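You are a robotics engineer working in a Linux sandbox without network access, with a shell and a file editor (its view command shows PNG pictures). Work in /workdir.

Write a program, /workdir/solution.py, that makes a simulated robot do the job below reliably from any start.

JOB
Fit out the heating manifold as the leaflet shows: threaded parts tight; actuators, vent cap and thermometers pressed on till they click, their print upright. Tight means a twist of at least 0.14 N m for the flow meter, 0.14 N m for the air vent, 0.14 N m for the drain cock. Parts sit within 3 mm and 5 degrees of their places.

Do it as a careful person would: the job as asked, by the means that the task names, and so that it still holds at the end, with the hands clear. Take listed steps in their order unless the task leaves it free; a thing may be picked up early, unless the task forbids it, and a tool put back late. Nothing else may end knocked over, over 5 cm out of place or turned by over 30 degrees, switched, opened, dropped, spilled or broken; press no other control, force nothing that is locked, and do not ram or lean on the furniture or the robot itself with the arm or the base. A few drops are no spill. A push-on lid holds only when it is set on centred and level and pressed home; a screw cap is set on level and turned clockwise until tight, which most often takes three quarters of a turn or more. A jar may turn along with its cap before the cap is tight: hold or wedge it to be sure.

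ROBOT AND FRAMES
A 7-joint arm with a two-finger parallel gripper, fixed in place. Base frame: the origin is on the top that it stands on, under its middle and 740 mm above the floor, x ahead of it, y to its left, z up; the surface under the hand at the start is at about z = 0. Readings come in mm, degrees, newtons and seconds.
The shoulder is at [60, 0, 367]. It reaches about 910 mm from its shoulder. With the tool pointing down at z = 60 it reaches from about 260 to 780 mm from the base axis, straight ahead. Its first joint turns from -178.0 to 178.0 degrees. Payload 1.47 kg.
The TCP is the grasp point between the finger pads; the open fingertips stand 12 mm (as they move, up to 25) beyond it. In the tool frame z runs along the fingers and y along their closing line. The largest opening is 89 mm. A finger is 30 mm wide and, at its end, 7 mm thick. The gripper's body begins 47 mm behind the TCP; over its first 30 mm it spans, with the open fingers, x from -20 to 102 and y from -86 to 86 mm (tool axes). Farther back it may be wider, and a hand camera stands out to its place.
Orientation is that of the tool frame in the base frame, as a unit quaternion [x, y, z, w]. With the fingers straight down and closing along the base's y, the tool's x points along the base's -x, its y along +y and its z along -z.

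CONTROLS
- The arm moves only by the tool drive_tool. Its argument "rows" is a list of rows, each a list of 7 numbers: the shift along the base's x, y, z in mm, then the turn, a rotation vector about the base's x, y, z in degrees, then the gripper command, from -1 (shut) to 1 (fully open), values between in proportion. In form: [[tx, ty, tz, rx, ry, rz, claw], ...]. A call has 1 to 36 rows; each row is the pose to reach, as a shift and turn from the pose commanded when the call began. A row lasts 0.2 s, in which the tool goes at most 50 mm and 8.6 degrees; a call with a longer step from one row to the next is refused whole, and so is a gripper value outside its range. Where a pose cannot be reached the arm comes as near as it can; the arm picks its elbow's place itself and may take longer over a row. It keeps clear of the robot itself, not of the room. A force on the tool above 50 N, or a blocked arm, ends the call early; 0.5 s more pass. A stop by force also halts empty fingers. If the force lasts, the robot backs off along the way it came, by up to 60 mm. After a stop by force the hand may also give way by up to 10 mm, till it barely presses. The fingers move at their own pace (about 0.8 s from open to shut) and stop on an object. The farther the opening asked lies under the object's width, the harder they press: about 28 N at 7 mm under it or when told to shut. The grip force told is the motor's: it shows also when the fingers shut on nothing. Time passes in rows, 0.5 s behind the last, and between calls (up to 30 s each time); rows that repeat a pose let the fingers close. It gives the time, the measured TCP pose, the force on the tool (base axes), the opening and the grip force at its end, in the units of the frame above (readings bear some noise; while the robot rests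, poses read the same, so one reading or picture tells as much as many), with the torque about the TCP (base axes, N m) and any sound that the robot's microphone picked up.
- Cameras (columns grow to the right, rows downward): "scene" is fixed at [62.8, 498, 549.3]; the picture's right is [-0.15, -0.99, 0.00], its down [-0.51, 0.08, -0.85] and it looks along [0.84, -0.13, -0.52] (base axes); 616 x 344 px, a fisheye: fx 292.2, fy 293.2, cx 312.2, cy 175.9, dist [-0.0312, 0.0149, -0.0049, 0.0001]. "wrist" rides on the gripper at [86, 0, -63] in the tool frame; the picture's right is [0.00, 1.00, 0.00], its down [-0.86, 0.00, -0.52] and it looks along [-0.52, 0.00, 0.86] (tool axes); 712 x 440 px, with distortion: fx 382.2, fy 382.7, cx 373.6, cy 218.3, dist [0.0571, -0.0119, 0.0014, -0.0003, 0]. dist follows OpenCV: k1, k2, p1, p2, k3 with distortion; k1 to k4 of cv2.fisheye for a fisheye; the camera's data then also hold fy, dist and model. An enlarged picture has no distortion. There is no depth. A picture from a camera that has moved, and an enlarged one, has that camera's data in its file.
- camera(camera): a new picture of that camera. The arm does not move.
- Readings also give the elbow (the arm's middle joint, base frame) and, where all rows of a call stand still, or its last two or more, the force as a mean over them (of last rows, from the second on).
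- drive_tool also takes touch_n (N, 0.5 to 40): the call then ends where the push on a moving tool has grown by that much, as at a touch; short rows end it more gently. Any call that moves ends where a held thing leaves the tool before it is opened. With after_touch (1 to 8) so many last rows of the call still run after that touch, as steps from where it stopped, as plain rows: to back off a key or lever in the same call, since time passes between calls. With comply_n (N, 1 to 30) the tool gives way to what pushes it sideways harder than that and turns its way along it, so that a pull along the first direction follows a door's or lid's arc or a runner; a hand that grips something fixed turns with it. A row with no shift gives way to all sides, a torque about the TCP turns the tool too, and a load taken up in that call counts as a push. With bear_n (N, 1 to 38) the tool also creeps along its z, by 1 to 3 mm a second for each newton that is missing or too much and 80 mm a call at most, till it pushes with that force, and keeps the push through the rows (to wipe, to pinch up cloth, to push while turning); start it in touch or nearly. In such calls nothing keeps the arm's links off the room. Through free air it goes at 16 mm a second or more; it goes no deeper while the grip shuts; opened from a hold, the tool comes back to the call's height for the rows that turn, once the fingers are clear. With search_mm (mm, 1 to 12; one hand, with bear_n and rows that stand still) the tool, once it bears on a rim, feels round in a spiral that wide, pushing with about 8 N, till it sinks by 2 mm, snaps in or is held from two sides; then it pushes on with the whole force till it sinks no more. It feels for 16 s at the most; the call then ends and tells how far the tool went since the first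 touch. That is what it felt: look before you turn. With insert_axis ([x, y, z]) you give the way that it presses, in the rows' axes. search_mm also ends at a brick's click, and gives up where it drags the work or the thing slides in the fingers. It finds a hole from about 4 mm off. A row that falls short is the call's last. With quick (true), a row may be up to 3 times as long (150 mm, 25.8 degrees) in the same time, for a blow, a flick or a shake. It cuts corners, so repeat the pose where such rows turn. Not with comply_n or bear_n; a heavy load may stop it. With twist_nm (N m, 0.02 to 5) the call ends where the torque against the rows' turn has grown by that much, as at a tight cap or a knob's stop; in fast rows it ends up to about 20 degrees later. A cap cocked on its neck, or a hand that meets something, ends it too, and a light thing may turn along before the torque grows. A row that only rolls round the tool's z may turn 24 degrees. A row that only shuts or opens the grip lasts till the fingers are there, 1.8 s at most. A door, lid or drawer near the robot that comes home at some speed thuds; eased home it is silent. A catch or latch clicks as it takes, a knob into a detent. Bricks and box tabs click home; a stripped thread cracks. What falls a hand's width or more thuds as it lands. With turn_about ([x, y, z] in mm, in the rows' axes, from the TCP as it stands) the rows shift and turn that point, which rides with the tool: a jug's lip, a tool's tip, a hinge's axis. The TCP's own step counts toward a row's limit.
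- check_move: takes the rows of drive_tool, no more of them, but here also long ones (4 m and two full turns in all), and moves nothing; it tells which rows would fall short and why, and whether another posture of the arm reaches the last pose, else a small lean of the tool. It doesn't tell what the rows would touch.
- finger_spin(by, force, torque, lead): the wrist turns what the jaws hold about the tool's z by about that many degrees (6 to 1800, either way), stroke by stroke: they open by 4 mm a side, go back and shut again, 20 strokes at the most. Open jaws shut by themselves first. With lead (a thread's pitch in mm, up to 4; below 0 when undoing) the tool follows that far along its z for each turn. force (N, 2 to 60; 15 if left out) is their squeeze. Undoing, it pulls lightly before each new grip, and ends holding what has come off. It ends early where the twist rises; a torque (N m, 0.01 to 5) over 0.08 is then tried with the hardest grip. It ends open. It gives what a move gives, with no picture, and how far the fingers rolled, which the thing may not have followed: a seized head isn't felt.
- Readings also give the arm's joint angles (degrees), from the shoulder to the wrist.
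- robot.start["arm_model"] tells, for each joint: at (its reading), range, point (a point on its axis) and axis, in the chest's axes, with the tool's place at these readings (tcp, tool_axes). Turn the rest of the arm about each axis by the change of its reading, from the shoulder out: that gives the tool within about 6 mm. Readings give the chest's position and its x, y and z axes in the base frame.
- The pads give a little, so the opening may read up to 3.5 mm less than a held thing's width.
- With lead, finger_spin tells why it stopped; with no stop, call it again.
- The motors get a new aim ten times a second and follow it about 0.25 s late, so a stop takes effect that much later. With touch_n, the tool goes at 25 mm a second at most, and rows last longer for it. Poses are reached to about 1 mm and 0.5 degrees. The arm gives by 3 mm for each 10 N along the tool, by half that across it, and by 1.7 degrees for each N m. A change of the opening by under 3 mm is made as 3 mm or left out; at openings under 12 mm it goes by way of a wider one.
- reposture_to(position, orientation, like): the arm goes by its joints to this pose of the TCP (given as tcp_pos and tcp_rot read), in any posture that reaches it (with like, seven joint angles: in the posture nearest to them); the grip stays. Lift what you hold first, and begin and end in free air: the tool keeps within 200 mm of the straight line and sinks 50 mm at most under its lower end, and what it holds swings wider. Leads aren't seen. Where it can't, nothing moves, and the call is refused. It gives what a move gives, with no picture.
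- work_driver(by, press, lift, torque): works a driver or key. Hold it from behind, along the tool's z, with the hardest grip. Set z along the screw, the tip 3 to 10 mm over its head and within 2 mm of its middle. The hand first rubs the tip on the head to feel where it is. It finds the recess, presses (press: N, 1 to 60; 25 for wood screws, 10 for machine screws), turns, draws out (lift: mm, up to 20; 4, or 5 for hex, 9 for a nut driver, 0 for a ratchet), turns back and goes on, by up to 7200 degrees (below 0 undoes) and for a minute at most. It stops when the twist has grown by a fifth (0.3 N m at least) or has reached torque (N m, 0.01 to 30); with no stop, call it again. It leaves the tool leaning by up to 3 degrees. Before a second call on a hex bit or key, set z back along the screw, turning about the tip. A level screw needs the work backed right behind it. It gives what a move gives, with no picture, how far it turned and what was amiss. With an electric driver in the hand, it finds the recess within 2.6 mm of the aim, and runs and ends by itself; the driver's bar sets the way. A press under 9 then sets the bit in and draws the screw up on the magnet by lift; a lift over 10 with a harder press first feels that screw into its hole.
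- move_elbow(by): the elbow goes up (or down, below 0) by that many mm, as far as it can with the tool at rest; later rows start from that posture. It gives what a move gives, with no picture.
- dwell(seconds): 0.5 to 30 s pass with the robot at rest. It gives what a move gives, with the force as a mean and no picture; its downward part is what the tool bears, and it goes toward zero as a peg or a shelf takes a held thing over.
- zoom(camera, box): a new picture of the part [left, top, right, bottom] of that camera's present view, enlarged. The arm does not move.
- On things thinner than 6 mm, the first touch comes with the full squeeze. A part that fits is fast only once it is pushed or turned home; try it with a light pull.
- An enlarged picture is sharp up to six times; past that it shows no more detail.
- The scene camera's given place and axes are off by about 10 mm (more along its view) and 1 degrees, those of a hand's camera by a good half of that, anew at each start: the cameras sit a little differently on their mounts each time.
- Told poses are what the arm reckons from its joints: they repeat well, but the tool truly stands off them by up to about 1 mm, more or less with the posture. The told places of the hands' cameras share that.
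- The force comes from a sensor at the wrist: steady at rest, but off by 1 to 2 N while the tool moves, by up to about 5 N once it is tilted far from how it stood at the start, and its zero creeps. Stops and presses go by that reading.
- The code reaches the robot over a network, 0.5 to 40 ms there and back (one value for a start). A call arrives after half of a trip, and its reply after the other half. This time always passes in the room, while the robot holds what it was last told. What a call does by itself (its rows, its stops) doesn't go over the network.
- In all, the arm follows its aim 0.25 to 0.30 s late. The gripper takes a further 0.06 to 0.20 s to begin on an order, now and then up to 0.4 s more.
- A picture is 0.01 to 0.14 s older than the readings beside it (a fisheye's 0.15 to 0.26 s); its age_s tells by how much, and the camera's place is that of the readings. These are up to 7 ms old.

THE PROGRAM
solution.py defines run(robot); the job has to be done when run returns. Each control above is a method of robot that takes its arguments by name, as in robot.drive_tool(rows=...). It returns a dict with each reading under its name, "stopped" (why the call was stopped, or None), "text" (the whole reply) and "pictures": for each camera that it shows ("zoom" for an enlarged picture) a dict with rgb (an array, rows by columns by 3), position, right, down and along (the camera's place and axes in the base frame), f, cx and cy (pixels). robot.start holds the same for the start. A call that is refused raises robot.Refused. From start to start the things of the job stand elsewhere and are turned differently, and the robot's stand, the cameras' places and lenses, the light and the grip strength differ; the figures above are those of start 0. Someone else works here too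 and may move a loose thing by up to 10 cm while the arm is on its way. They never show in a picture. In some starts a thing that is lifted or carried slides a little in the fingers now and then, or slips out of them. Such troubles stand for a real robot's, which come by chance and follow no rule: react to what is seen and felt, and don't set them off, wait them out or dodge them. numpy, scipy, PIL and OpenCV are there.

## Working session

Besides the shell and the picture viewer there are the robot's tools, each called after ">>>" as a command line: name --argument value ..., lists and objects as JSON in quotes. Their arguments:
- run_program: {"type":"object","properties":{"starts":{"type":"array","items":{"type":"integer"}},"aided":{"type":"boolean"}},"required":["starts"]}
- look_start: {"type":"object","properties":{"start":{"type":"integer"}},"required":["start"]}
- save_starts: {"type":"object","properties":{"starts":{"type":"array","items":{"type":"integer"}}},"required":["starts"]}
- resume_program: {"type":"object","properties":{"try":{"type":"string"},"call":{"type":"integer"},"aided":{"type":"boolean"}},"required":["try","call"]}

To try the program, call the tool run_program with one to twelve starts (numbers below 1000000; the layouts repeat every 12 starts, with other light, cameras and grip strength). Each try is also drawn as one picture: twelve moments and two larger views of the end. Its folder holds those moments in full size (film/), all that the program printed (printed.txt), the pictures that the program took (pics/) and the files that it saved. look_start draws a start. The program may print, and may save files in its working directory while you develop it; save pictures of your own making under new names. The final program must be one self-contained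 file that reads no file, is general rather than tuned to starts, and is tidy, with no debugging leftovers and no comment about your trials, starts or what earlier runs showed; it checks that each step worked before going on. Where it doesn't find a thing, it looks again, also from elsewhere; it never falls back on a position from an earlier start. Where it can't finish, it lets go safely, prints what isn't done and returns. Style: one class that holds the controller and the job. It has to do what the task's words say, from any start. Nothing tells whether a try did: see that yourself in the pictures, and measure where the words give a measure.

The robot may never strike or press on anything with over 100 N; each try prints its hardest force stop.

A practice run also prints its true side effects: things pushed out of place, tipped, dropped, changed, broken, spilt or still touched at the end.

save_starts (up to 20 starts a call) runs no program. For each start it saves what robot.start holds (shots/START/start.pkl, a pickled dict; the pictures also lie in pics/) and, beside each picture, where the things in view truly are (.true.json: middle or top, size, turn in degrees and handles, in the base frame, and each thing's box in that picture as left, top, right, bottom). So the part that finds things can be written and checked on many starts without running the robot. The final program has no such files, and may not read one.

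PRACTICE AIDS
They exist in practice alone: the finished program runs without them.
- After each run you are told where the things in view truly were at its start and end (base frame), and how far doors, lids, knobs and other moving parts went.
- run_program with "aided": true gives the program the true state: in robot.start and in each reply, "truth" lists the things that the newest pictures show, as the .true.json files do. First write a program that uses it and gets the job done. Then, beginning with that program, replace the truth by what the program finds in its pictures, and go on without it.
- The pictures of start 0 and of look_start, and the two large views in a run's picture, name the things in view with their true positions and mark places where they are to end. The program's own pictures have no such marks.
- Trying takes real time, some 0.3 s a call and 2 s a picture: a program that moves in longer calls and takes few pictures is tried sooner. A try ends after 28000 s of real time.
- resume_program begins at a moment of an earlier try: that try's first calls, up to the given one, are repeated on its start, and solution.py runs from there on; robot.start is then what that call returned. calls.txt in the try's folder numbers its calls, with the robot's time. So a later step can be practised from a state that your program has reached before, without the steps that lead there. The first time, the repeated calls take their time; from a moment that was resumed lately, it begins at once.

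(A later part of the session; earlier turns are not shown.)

>>> run_program --starts '[0,1,2,3,4,5,6,7,9,10,11]' --aided true

```text
start 0: the program ran to its end; ended at 48 s after 34 calls; force stops 0; side effects: none; picture: runs/013_start0/film.png
truly, at the start (base frame, mm): lock ring middle [566.0, 417.0, 7.0], turned -12.0 degrees; valve insert middle [329.0, 147.0, 15.0], turned 22.0 degrees; lock ring middle [320.0, 212.0, 7.0], turned -158.0 degrees; valve insert middle [291.0, -115.0, 15.0], turned 86.0 degrees; lock ring middle [672.0, 68.0, 7.0], turned 129.0 degrees; flow meter middle [467.0, 241.0, 11.0], turned 13.0 degrees; valve actuator middle [351.0, -157.0, 20.0], turned -147.0 degrees; flow meter middle [349.0, 351.0, 11.0], turned -56.0 degrees; flow meter middle [592.0, 62.0, 11.0], turned 97.0 degrees; valve actuator middle [325.0, -241.0, 20.0], turned -59.0 degrees; red thermometer middle [404.0, 37.0, 15.0], turned 21.0 degrees; blue thermometer middle [190.0, -308.0, 15.0], turned -145.0 degrees; air vent middle [549.0, 156.0, 17.0], turned -50.0 degrees; vent cap middle [382.0, 195.0, 7.0], turned -40.0 degrees; drain cock middle [436.0, 429.0, 14.0], turned 170.0 degrees; meter holder middle [651.0, 247.0, 6.0], turned -135.0 degrees
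truly, at the end (base frame, mm): lock ring middle [566.0, 417.0, 7.0], turned -12.0 degrees; valve insert middle [329.0, 147.0, 15.0], turned 22.0 degrees; lock ring middle [320.0, 212.0, 7.0], turned -158.0 degrees; valve insert middle [291.0, -115.0, 15.0], turned 86.0 degrees; lock ring middle [672.0, 68.0, 7.0], turned 129.0 degrees; flow meter middle [467.0, 241.0, 11.0], turned 13.0 degrees; valve actuator middle [351.0, -157.0, 20.0], turned -147.0 degrees; flow meter middle [349.0, 351.0, 11.0], turned -56.0 degrees; flow meter middle [592.0, 62.0, 11.0], turned 97.0 degrees; valve actuator middle [325.0, -241.0, 20.0], turned -59.0 degrees; red thermometer middle [404.0, 37.0, 15.0], turned 21.0 degrees; blue thermometer middle [190.0, -308.0, 15.0], turned -145.0 degrees; air vent middle [549.0, 156.0, 17.0], turned -50.0 degrees; vent cap middle [382.0, 195.0, 7.0], turned -40.0 degrees; drain cock middle [436.0, 429.0, 14.0], turned 170.0 degrees

start 1: the program ran to its end; ended at 43 s after 33 calls; force stops 0; side effects: none; picture: runs/013_start1/film.png
truly, at the start (base frame, mm): lock ring middle [660.0, 202.0, 7.0], turned -86.0 degrees; valve insert middle [107.0, -468.0, 15.0], turned 148.0 degrees; lock ring middle [575.0, 282.0, 7.0], turned -37.0 degrees; valve insert middle [155.0, -243.0, 15.0], turned -32.0 degrees; lock ring middle [287.0, 58.0, 7.0], turned -70.0 degrees; flow meter middle [442.0, 203.0, 11.0], turned 75.0 degrees; valve actuator middle [-127.0, -200.0, 20.0], turned 145.0 degrees; flow meter middle [289.0, 272.0, 11.0], turned -77.0 degrees; valve actuator middle [215.0, -389.0, 20.0], turned -78.0 degrees; flow meter middle [328.0, 219.0, 11.0], turned 60.0 degrees; valve actuator middle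 [256.0, -295.0, 20.0], turned -148.0 degrees; red thermometer middle [91.0, -372.0, 15.0], turned -91.0 degrees; blue thermometer middle [-124.0, -348.0, 15.0], turned -172.0 degrees; air vent middle [388.0, 84.0, 17.0], turned 152.0 degrees; vent cap middle [448.0, -52.0, 7.0], turned -167.0 degrees; drain cock middle [194.0, 238.0, 14.0], turned -169.0 degrees
truly, at the end (base frame, mm): lock ring middle [660.0, 202.0, 7.0], turned -86.0 degrees; valve insert middle [107.0, -468.0, 15.0], turned 148.0 degrees; lock ring middle [575.0, 282.0, 7.0], turned -37.0 degrees; valve insert middle [155.0, -243.0, 15.0], turned -32.0 degrees; lock ring middle [287.0, 58.0, 7.0], turned -70.0 degrees; flow meter middle [442.0, 203.0, 11.0], turned 75.0 degrees; valve actuator middle [-127.0, -200.0, 20.0], turned 145.0 degrees; flow meter middle [289.0, 272.0, 11.0], turned -77.0 degrees; valve actuator middle [215.0, -389.0, 20.0], turned -78.0 degrees; flow meter middle [328.0, 219.0, 11.0], turned 60.0 degrees; valve actuator middle [256.0, -295.0, 20.0], turned -148.0 degrees; red thermometer middle [91.0, -372.0, 15.0], turned -91.0 degrees; blue thermometer middle [-124.0, -348.0, 15.0], turned -172.0 degrees; air vent middle [388.0, 84.0, 17.0], turned 152.0 degrees; vent cap middle [448.0, -52.0, 7.0], turned -167.0 degrees; drain cock middle [194.0, 238.0, 14.0], turned -169.0 degrees

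start 2: the program ran to its end; ended at 45 s after 34 calls; force stops 0; side effects: none; picture: runs/013_start2/film.png
truly, at the start (base frame, mm): lock ring middle [401.0, 488.0, 7.0], turned 137.0 degrees; valve insert middle [415.0, 118.0, 15.0], turned -84.0 degrees; lock ring middle [33.0, 383.0, 7.0], turned 162.0 degrees; lock ring middle [103.0, 636.0, 7.0], turned 112.0 degrees; valve insert middle [453.0, -194.0, 15.0], turned 26.0 degrees; flow meter middle [57.0, 258.0, 11.0], turned 82.0 degrees; valve actuator middle [336.0, 22.0, 20.0], turned -51.0 degrees; flow meter middle [106.0, 359.0, 11.0], turned -78.0 degrees; valve actuator middle [332.0, -150.0, 27.0], turned -114.0 degrees; flow meter middle [69.0, 447.0, 11.0], turned -31.0 degrees; valve actuator middle [411.0, -106.0, 20.0], turned -57.0 degrees; red thermometer middle [368.0, 171.0, 15.0], turned -73.0 degrees; blue thermometer middle [228.0, -250.0, 15.0], turned 27.0 degrees; air vent middle [289.0, 718.0, 17.0], turned 61.0 degrees; drain cock middle [410.0, 384.0, 14.0], turned -97.0 degrees; leaflet middle [561.0, 202.0, 133.0], turned -88.0 degrees
truly, at the end (base frame, mm): lock ring middle [401.0, 488.0, 7.0], turned 137.0 degrees; valve insert middle [415.0, 118.0, 15.0], turned -84.0 degrees; lock ring middle [33.0, 383.0, 7.0], turned 162.0 degrees; lock ring middle [103.0, 636.0, 7.0], turned 112.0 degrees; valve insert middle [453.0, -194.0, 15.0], turned 26.0 degrees; flow meter middle [57.0, 258.0, 11.0], turned 82.0 degrees; valve actuator middle [336.0, 22.0, 20.0], turned -51.0 degrees; flow meter middle [106.0, 359.0, 11.0], turned -78.0 degrees; valve actuator middle [332.0, -150.0, 27.0], turned -114.0 degrees; flow meter middle [69.0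, 447.0, 11.0], turned -31.0 degrees; valve actuator middle [411.0, -106.0, 20.0], turned -57.0 degrees; red thermometer middle [368.0, 171.0, 15.0], turned -73.0 degrees; blue thermometer middle [228.0, -250.0, 15.0], turned 27.0 degrees; air vent middle [289.0, 718.0, 17.0], turned 61.0 degrees; drain cock middle [410.0, 384.0, 14.0], turned -97.0 degrees; leaflet middle [561.0, 202.0, 133.0], turned -88.0 degrees

start 3: the program ran to its end; ended at 44 s after 34 calls; force stops 0; side effects: none; picture: runs/013_start3/film.png
truly, at the start (base frame, mm): lock ring middle [259.0, 598.0, 7.0], turned 72.0 degrees; valve insert middle [501.0, -218.0, 15.0], turned 25.0 degrees; lock ring middle [438.0, 234.0, 7.0], turned 108.0 degrees; lock ring middle [78.0, 417.0, 7.0], turned 103.0 degrees; valve insert middle [421.0, -19.0, 15.0], turned -127.0 degrees; flow meter middle [414.0, 395.0, 11.0], turned 34.0 degrees; valve actuator middle [356.0, -145.0, 20.0], turned -174.0 degrees; flow meter middle [135.0, 606.0, 11.0], turned 60.0 degrees; valve actuator middle [389.0, 104.0, 20.0], turned -155.0 degrees; flow meter middle [261.0, 268.0, 11.0], turned -116.0 degrees; valve actuator middle [417.0, -235.0, 20.0], turned -118.0 degrees; blue thermometer middle [393.0, -357.0, 15.0], turned -64.0 degrees; air vent middle [2.0, 261.0, 17.0], turned 90.0 degrees; vent cap middle [490.0, 405.0, 7.0], turned -157.0 degrees; drain cock middle [115.0, 491.0, 14.0], turned -109.0 degrees; leaflet middle [574.0, 145.0, 133.0], turned -90.0 degrees
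truly, at the end (base frame, mm): lock ring middle [259.0, 598.0, 7.0], turned 72.0 degrees; valve insert middle [501.0, -218.0, 15.0], turned 25.0 degrees; lock ring middle [438.0, 234.0, 7.0], turned 108.0 degrees; lock ring middle [78.0, 417.0, 7.0], turned 103.0 degrees; valve insert middle [421.0, -19.0, 15.0], turned -127.0 degrees; flow meter middle [414.0, 395.0, 11.0], turned 34.0 degrees; valve actuator middle [356.0, -145.0, 20.0], turned -174.0 degrees; flow meter middle [135.0, 606.0, 11.0], turned 60.0 degrees; valve actuator middle [389.0, 104.0, 20.0], turned -155.0 degrees; flow meter middle [261.0, 268.0, 11.0], turned -116.0 degrees; valve actuator middle [417.0, -235.0, 20.0], turned -118.0 degrees; blue thermometer middle [393.0, -357.0, 15.0], turned -64.0 degrees; air vent middle [2.0, 261.0, 17.0], turned 90.0 degrees; vent cap middle [490.0, 405.0, 7.0], turned -157.0 degrees; drain cock middle [115.0, 491.0, 14.0], turned -109.0 degrees; leaflet middle [574.0, 145.0, 133.0], turned -90.0 degrees

start 4: the program ran to its end; ended at 41 s after 34 calls; force stops 0; side effects: none; picture: runs/013_start4/film.png
truly, at the start (base frame, mm): lock ring middle [374.0, 563.0, 7.0], turned 87.0 degrees; valve insert middle [215.0, -259.0, 15.0], turned -55.0 degrees; lock ring middle [161.0, 531.0, 7.0], turned -127.0 degrees; valve insert middle [408.0, -6.0, 15.0], turned -171.0 degrees; lock ring middle [285.0, 392.0, 7.0], turned -3.0 degrees; valve insert middle [517.0, -204.0, 15.0], turned 146.0 degrees; valve actuator middle [448.0, -125.0, 20.0], turned 14.0 degrees; flow meter middle [161.0, 618.0, 11.0], turned -92.0 degrees; valve actuator middle [141.0, -255.0, 20.0], turned -123.0 degrees; flow meter middle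 [383.0, 390.0, 11.0], turned 125.0 degrees; valve actuator middle [348.0, -211.0, 27.0], turned -95.0 degrees; red thermometer middle [376.0, 118.0, 15.0], turned -105.0 degrees; blue thermometer middle [335.0, -6.0, 15.0], turned 6.0 degrees; air vent middle [123.0, 369.0, 17.0], turned 121.0 degrees; vent cap middle [419.0, 668.0, 7.0], turned -50.0 degrees; drain cock middle [385.0, 218.0, 14.0], turned -69.0 degrees
truly, at the end (base frame, mm): lock ring middle [374.0, 563.0, 7.0], turned 87.0 degrees; valve insert middle [215.0, -259.0, 15.0], turned -55.0 degrees; lock ring middle [161.0, 531.0, 7.0], turned -127.0 degrees; valve insert middle [408.0, -6.0, 15.0], turned -171.0 degrees; lock ring middle [285.0, 392.0, 7.0], turned -3.0 degrees; valve insert middle [517.0, -204.0, 15.0], turned 146.0 degrees; valve actuator middle [448.0, -125.0, 20.0], turned 14.0 degrees; flow meter middle [161.0, 618.0, 11.0], turned -92.0 degrees; valve actuator middle [141.0, -255.0, 20.0], turned -123.0 degrees; flow meter middle [383.0, 390.0, 11.0], turned 125.0 degrees; valve actuator middle [348.0, -211.0, 27.0], turned -95.0 degrees; red thermometer middle [376.0, 118.0, 15.0], turned -105.0 degrees; blue thermometer middle [335.0, -6.0, 15.0], turned 6.0 degrees; air vent middle [123.0, 369.0, 17.0], turned 121.0 degrees; vent cap middle [419.0, 668.0, 7.0], turned -50.0 degrees; drain cock middle [385.0, 218.0, 14.0], turned -69.0 degrees

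start 5: the program ran to its end; ended at 47 s after 33 calls; force stops 0; side effects: none; picture: runs/013_start5/film.png
truly, at the start (base frame, mm): lock ring middle [269.0, 282.0, 7.0], turned -160.0 degrees; valve insert middle [472.0, -24.0, 15.0], turned 9.0 degrees; lock ring middle [747.0, 136.0, 7.0], turned 47.0 degrees; valve insert middle [323.0, -263.0, 15.0], turned -137.0 degrees; valve insert middle [286.0, -354.0, 15.0], turned 116.0 degrees; flow meter middle [591.0, 319.0, 11.0], turned 139.0 degrees; valve actuator middle [312.0, -179.0, 20.0], turned -21.0 degrees; flow meter middle [613.0, 487.0, 11.0], turned 139.0 degrees; valve actuator middle [227.0, -242.0, 20.0], turned 48.0 degrees; flow meter middle [501.0, 270.0, 11.0], turned 47.0 degrees; valve actuator middle [150.0, -428.0, 20.0], turned -144.0 degrees; red thermometer middle [37.0, -252.0, 15.0], turned 98.0 degrees; blue thermometer middle [172.0, -314.0, 15.0], turned -55.0 degrees; air vent middle [483.0, 111.0, 17.0], turned 125.0 degrees; drain cock middle [432.0, 421.0, 14.0], turned -76.0 degrees; leaflet middle [559.0, -221.0, 133.0], turned -137.0 degrees
truly, at the end (base frame, mm): lock ring middle [269.0, 282.0, 7.0], turned -160.0 degrees; valve insert middle [472.0, -24.0, 15.0], turned 9.0 degrees; lock ring middle [747.0, 136.0, 7.0], turned 47.0 degrees; valve insert middle [323.0, -263.0, 15.0], turned -137.0 degrees; lock ring middle [767.0, 422.0, 7.0], turned -94.0 degrees; valve insert middle [286.0, -354.0, 15.0], turned 116.0 degrees; flow meter middle [591.0, 319.0, 11.0], turned 139.0 degrees; valve actuator middle [312.0, -179.0, 20.0], turned -21.0 degrees; flow meter middle [613.0, 487.0, 11.0], turned 139.0 degrees; valve actuator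 middle [227.0, -242.0, 20.0], turned 48.0 degrees; flow meter middle [501.0, 270.0, 11.0], turned 47.0 degrees; valve actuator middle [150.0, -428.0, 20.0], turned -144.0 degrees; red thermometer middle [37.0, -252.0, 15.0], turned 98.0 degrees; blue thermometer middle [172.0, -314.0, 15.0], turned -55.0 degrees; air vent middle [483.0, 111.0, 17.0], turned 125.0 degrees; vent cap middle [529.0, 373.0, 7.0], turned 31.0 degrees

start 6: the program ran to its end; ended at 43 s after 34 calls; force stops 0; side effects: none; picture: runs/013_start6/film.png
truly, at the start (base frame, mm): lock ring middle [29.0, 527.0, 7.0], turned 146.0 degrees; valve insert middle [405.0, 112.0, 15.0], turned -107.0 degrees; lock ring middle [344.0, 620.0, 7.0], turned 128.0 degrees; valve insert middle [399.0, -68.0, 15.0], turned -40.0 degrees; lock ring middle [171.0, 453.0, 7.0], turned -33.0 degrees; valve insert middle [414.0, 54.0, 15.0], turned 57.0 degrees; flow meter middle [372.0, 331.0, 11.0], turned 90.0 degrees; valve actuator middle [388.0, 194.0, 20.0], turned -142.0 degrees; flow meter middle [124.0, 239.0, 11.0], turned 104.0 degrees; valve actuator middle [121.0, -332.0, 20.0], turned 94.0 degrees; flow meter middle [283.0, 622.0, 11.0], turned 102.0 degrees; valve actuator middle [327.0, -246.0, 20.0], turned 0.0 degrees; red thermometer middle [333.0, -103.0, 15.0], turned 107.0 degrees; blue thermometer middle [28.0, -193.0, 15.0], turned 124.0 degrees; air vent middle [30.0, 329.0, 17.0], turned 162.0 degrees; drain cock middle [148.0, 358.0, 14.0], turned 85.0 degrees
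truly, at the end (base frame, mm): lock ring middle [29.0, 527.0, 7.0], turned 146.0 degrees; valve insert middle [405.0, 112.0, 15.0], turned -107.0 degrees; lock ring middle [344.0, 620.0, 7.0], turned 128.0 degrees; valve insert middle [399.0, -68.0, 15.0], turned -40.0 degrees; lock ring middle [171.0, 453.0, 7.0], turned -33.0 degrees; valve insert middle [414.0, 54.0, 15.0], turned 57.0 degrees; flow meter middle [372.0, 331.0, 11.0], turned 90.0 degrees; valve actuator middle [388.0, 194.0, 20.0], turned -142.0 degrees; flow meter middle [124.0, 239.0, 11.0], turned 104.0 degrees; valve actuator middle [121.0, -332.0, 20.0], turned 94.0 degrees; flow meter middle [283.0, 622.0, 11.0], turned 102.0 degrees; valve actuator middle [327.0, -246.0, 20.0], turned 0.0 degrees; red thermometer middle [333.0, -103.0, 15.0], turned 107.0 degrees; blue thermometer middle [28.0, -193.0, 15.0], turned 124.0 degrees; air vent middle [30.0, 329.0, 17.0], turned 162.0 degrees; drain cock middle [148.0, 358.0, 14.0], turned 85.0 degrees

start 7: the program ran to its end; ended at 45 s after 34 calls; force stops 0; side effects: none; picture: runs/013_start7/film.png
truly, at the start (base frame, mm): lock ring middle [349.0, 271.0, 7.0], turned -166.0 degrees; valve insert middle [384.0, -117.0, 15.0], turned 134.0 degrees; lock ring middle [481.0, 516.0, 7.0], turned 6.0 degrees; valve insert middle [250.0, -324.0, 15.0], turned 31.0 degrees; valve insert middle [533.0, -203.0, 15.0], turned 35.0 degrees; flow meter middle [428.0, 336.0, 11.0], turned -100.0 degrees; valve actuator middle [385.0, -52.0, 20.0], turned 57.0 degrees; flow meter middle [453.0, 441.0, 11.0], turned -164.0 degrees; valve actuator middle [403.0, 129.0, 20.0], turned -126.0 degrees; flow meter middle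 [4.0, 337.0, 11.0], turned 66.0 degrees; red thermometer middle [383.0, -282.0, 15.0], turned -144.0 degrees; blue thermometer middle [407.0, -184.0, 15.0], turned -86.0 degrees; air vent middle [266.0, 316.0, 17.0], turned -128.0 degrees; vent cap middle [157.0, 571.0, 7.0], turned -9.0 degrees; drain cock middle [163.0, 480.0, 14.0], turned 148.0 degrees; meter holder middle [286.0, 435.0, 6.0], turned -90.0 degrees
truly, at the end (base frame, mm): lock ring middle [349.0, 271.0, 7.0], turned -166.0 degrees; valve insert middle [384.0, -117.0, 15.0], turned 134.0 degrees; lock ring middle [481.0, 516.0, 7.0], turned 6.0 degrees; valve insert middle [250.0, -324.0, 15.0], turned 31.0 degrees; valve insert middle [533.0, -203.0, 15.0], turned 35.0 degrees; flow meter middle [428.0, 336.0, 11.0], turned -100.0 degrees; valve actuator middle [385.0, -52.0, 20.0], turned 57.0 degrees; flow meter middle [453.0, 441.0, 11.0], turned -164.0 degrees; valve actuator middle [403.0, 129.0, 20.0], turned -126.0 degrees; flow meter middle [4.0, 337.0, 11.0], turned 66.0 degrees; red thermometer middle [383.0, -282.0, 15.0], turned -144.0 degrees; blue thermometer middle [407.0, -184.0, 15.0], turned -86.0 degrees; air vent middle [266.0, 316.0, 17.0], turned -128.0 degrees; drain cock middle [163.0, 480.0, 14.0], turned 148.0 degrees; leaflet middle [558.0, 59.0, 133.0], turned -91.0 degrees; meter holder middle [286.0, 435.0, 6.0], turned -90.0 degrees

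start 9: the program ran to its end; ended at 44 s after 34 calls; force stops 0; side effects: none; picture: runs/013_start9/film.png
truly, at the start (base frame, mm): lock ring middle [283.0, 683.0, 7.0], turned 89.0 degrees; valve insert middle [349.0, 237.0, 15.0], turned -59.0 degrees; valve insert middle [412.0, -74.0, 15.0], turned 61.0 degrees; lock ring middle [12.0, 463.0, 7.0], turned 40.0 degrees; valve insert middle [14.0, -155.0, 15.0], turned -60.0 degrees; flow meter middle [8.0, 407.0, 11.0], turned 7.0 degrees; valve actuator middle [307.0, -242.0, 20.0], turned 120.0 degrees; flow meter middle [173.0, 671.0, 11.0], turned 23.0 degrees; valve actuator middle [395.0, -135.0, 20.0], turned -168.0 degrees; flow meter middle [407.0, 375.0, 11.0], turned 88.0 degrees; valve actuator middle [212.0, -268.0, 20.0], turned -146.0 degrees; red thermometer middle [334.0, -14.0, 15.0], turned 149.0 degrees; blue thermometer middle [318.0, -119.0, 15.0], turned -37.0 degrees; air vent middle [422.0, 466.0, 17.0], turned 94.0 degrees; vent cap middle [283.0, 727.0, 7.0], turned -33.0 degrees; drain cock middle [38.0, 544.0, 14.0], turned 131.0 degrees
truly, at the end (base frame, mm): valve insert middle [349.0, 237.0, 15.0], turned -59.0 degrees; valve insert middle [412.0, -74.0, 15.0], turned 61.0 degrees; valve insert middle [14.0, -155.0, 15.0], turned -60.0 degrees; flow meter middle [8.0, 407.0, 11.0], turned 7.0 degrees; valve actuator middle [307.0, -242.0, 20.0], turned 120.0 degrees; flow meter middle [173.0, 671.0, 11.0], turned 23.0 degrees; valve actuator middle [395.0, -135.0, 20.0], turned -168.0 degrees; flow meter middle [407.0, 375.0, 11.0], turned 88.0 degrees; valve actuator middle [212.0, -268.0, 20.0], turned -146.0 degrees; red thermometer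 middle [334.0, -14.0, 15.0], turned 149.0 degrees; blue thermometer middle [318.0, -119.0, 15.0], turned -37.0 degrees; air vent middle [422.0, 466.0, 17.0], turned 94.0 degrees; drain cock middle [38.0, 544.0, 14.0], turned 131.0 degrees; leaflet middle [542.0, 98.0, 133.0], turned -89.0 degrees; insert holder middle [226.0, -100.0, 8.0], turned -90.0 degrees

start 10: the program ran to its end; ended at 43 s after 34 calls; force stops 0; side effects: none; picture: runs/013_start10/film.png
truly, at the start (base frame, mm): lock ring middle [268.0, 257.0, 7.0], turned 64.0 degrees; lock ring middle [125.0, 395.0, 7.0], turned 132.0 degrees; valve insert middle [387.0, -299.0, 15.0], turned 157.0 degrees; lock ring middle [35.0, 416.0, 7.0], turned 116.0 degrees; valve insert middle [113.0, -314.0, 15.0], turned -160.0 degrees; flow meter middle [347.0, 602.0, 11.0], turned -115.0 degrees; valve actuator middle [498.0, -189.0, 20.0], turned -53.0 degrees; flow meter middle [192.0, 569.0, 11.0], turned -119.0 degrees; valve actuator middle [333.0, -186.0, 20.0], turned 45.0 degrees; flow meter middle [377.0, 134.0, 11.0], turned -22.0 degrees; valve actuator middle [359.0, -79.0, 20.0], turned 57.0 degrees; red thermometer middle [405.0, -177.0, 15.0], turned -82.0 degrees; blue thermometer middle [322.0, -303.0, 15.0], turned 8.0 degrees; air vent middle [450.0, 390.0, 17.0], turned 3.0 degrees; drain cock middle [187.0, 461.0, 14.0], turned -39.0 degrees; leaflet middle [542.0, 90.0, 133.0], turned -89.0 degrees
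truly, at the end (base frame, mm): lock ring middle [268.0, 257.0, 7.0], turned 64.0 degrees; valve insert middle [283.0, 75.0, 15.0], turned 126.0 degrees; lock ring middle [125.0, 395.0, 7.0], turned 132.0 degrees; valve insert middle [387.0, -299.0, 15.0], turned 157.0 degrees; lock ring middle [35.0, 416.0, 7.0], turned 116.0 degrees; valve insert middle [113.0, -314.0, 15.0], turned -160.0 degrees; flow meter middle [347.0, 602.0, 11.0], turned -115.0 degrees; valve actuator middle [498.0, -189.0, 20.0], turned -53.0 degrees; flow meter middle [192.0, 569.0, 11.0], turned -119.0 degrees; valve actuator middle [333.0, -186.0, 20.0], turned 45.0 degrees; flow meter middle [377.0, 134.0, 11.0], turned -22.0 degrees; valve actuator middle [359.0, -79.0, 20.0], turned 57.0 degrees; red thermometer middle [405.0, -177.0, 15.0], turned -82.0 degrees; blue thermometer middle [322.0, -303.0, 15.0], turned 8.0 degrees; air vent middle [450.0, 390.0, 17.0], turned 3.0 degrees; drain cock middle [187.0, 461.0, 14.0], turned -39.0 degrees

start 11: the program ran to its end; ended at 46 s after 34 calls; force stops 0; side effects: none; picture: runs/013_start11/film.png
truly, at the start (base frame, mm): lock ring middle [177.0, 496.0, 7.0], turned 39.0 degrees; valve insert middle [349.0, 241.0, 15.0], turned 70.0 degrees; lock ring middle [231.0, 699.0, 7.0], turned -74.0 degrees; valve insert middle [280.0, 31.0, 15.0], turned 87.0 degrees; lock ring middle [132.0, 430.0, 7.0], turned 149.0 degrees; valve insert middle [178.0, -273.0, 15.0], turned -117.0 degrees; flow meter middle [31.0, 377.0, 11.0], turned 8.0 degrees; valve actuator middle [499.0, -115.0, 20.0], turned 79.0 degrees; flow meter middle [416.0, 366.0, 11.0], turned 3.0 degrees; valve actuator middle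 [278.0, -263.0, 20.0], turned 116.0 degrees; flow meter middle [96.0, 678.0, 11.0], turned -42.0 degrees; valve actuator middle [348.0, -137.0, 20.0], turned -63.0 degrees; red thermometer middle [109.0, -228.0, 15.0], turned -154.0 degrees; blue thermometer middle [357.0, 20.0, 15.0], turned -147.0 degrees; air vent middle [420.0, 473.0, 17.0], turned 1.0 degrees; vent cap middle [59.0, 514.0, 7.0], turned -28.0 degrees
truly, at the end (base frame, mm): lock ring middle [177.0, 496.0, 7.0], turned 39.0 degrees; valve insert middle [349.0, 241.0, 15.0], turned 70.0 degrees; lock ring middle [231.0, 699.0, 7.0], turned -74.0 degrees; valve insert middle [280.0, 31.0, 15.0], turned 87.0 degrees; lock ring middle [132.0, 430.0, 7.0], turned 149.0 degrees; valve insert middle [178.0, -273.0, 15.0], turned -117.0 degrees; flow meter middle [31.0, 377.0, 11.0], turned 8.0 degrees; valve actuator middle [499.0, -115.0, 20.0], turned 79.0 degrees; flow meter middle [416.0, 366.0, 11.0], turned 3.0 degrees; valve actuator middle [278.0, -263.0, 20.0], turned 116.0 degrees; flow meter middle [96.0, 678.0, 11.0], turned -42.0 degrees; valve actuator middle [348.0, -137.0, 20.0], turned -63.0 degrees; red thermometer middle [109.0, -228.0, 15.0], turned -154.0 degrees; blue thermometer middle [357.0, 20.0, 15.0], turned -147.0 degrees; air vent middle [420.0, 473.0, 17.0], turned 1.0 degrees; vent cap middle [59.0, 514.0, 7.0], turned -28.0 degrees
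```

```bash
cd /workdir && ls && ls dev runs
```

```text
dev
mk.sh
mont.py
pics
runs
shots
solution.py
start0
v
dev:
a_geo.py
base.py
c_job.py
cal1.py
cal11.pkl
cal2.py
cal3.py
e1.py
kin.py
mos.py
t.py
tile.py

runs:
002_start1
003_start11
004_start11
005_start11
006_start11
007_start11
008_start0
008_start1
008_start10
008_start11
008_start2
008_start3
008_start4
008_start5
008_start6
008_start7
008_start8
008_start9
009_start11
010_start11
012_start20
013_start0
013_start1
013_start10
013_start11
013_start2
013_start3
013_start4
013_start5
013_start6
013_start7
013_start9
```

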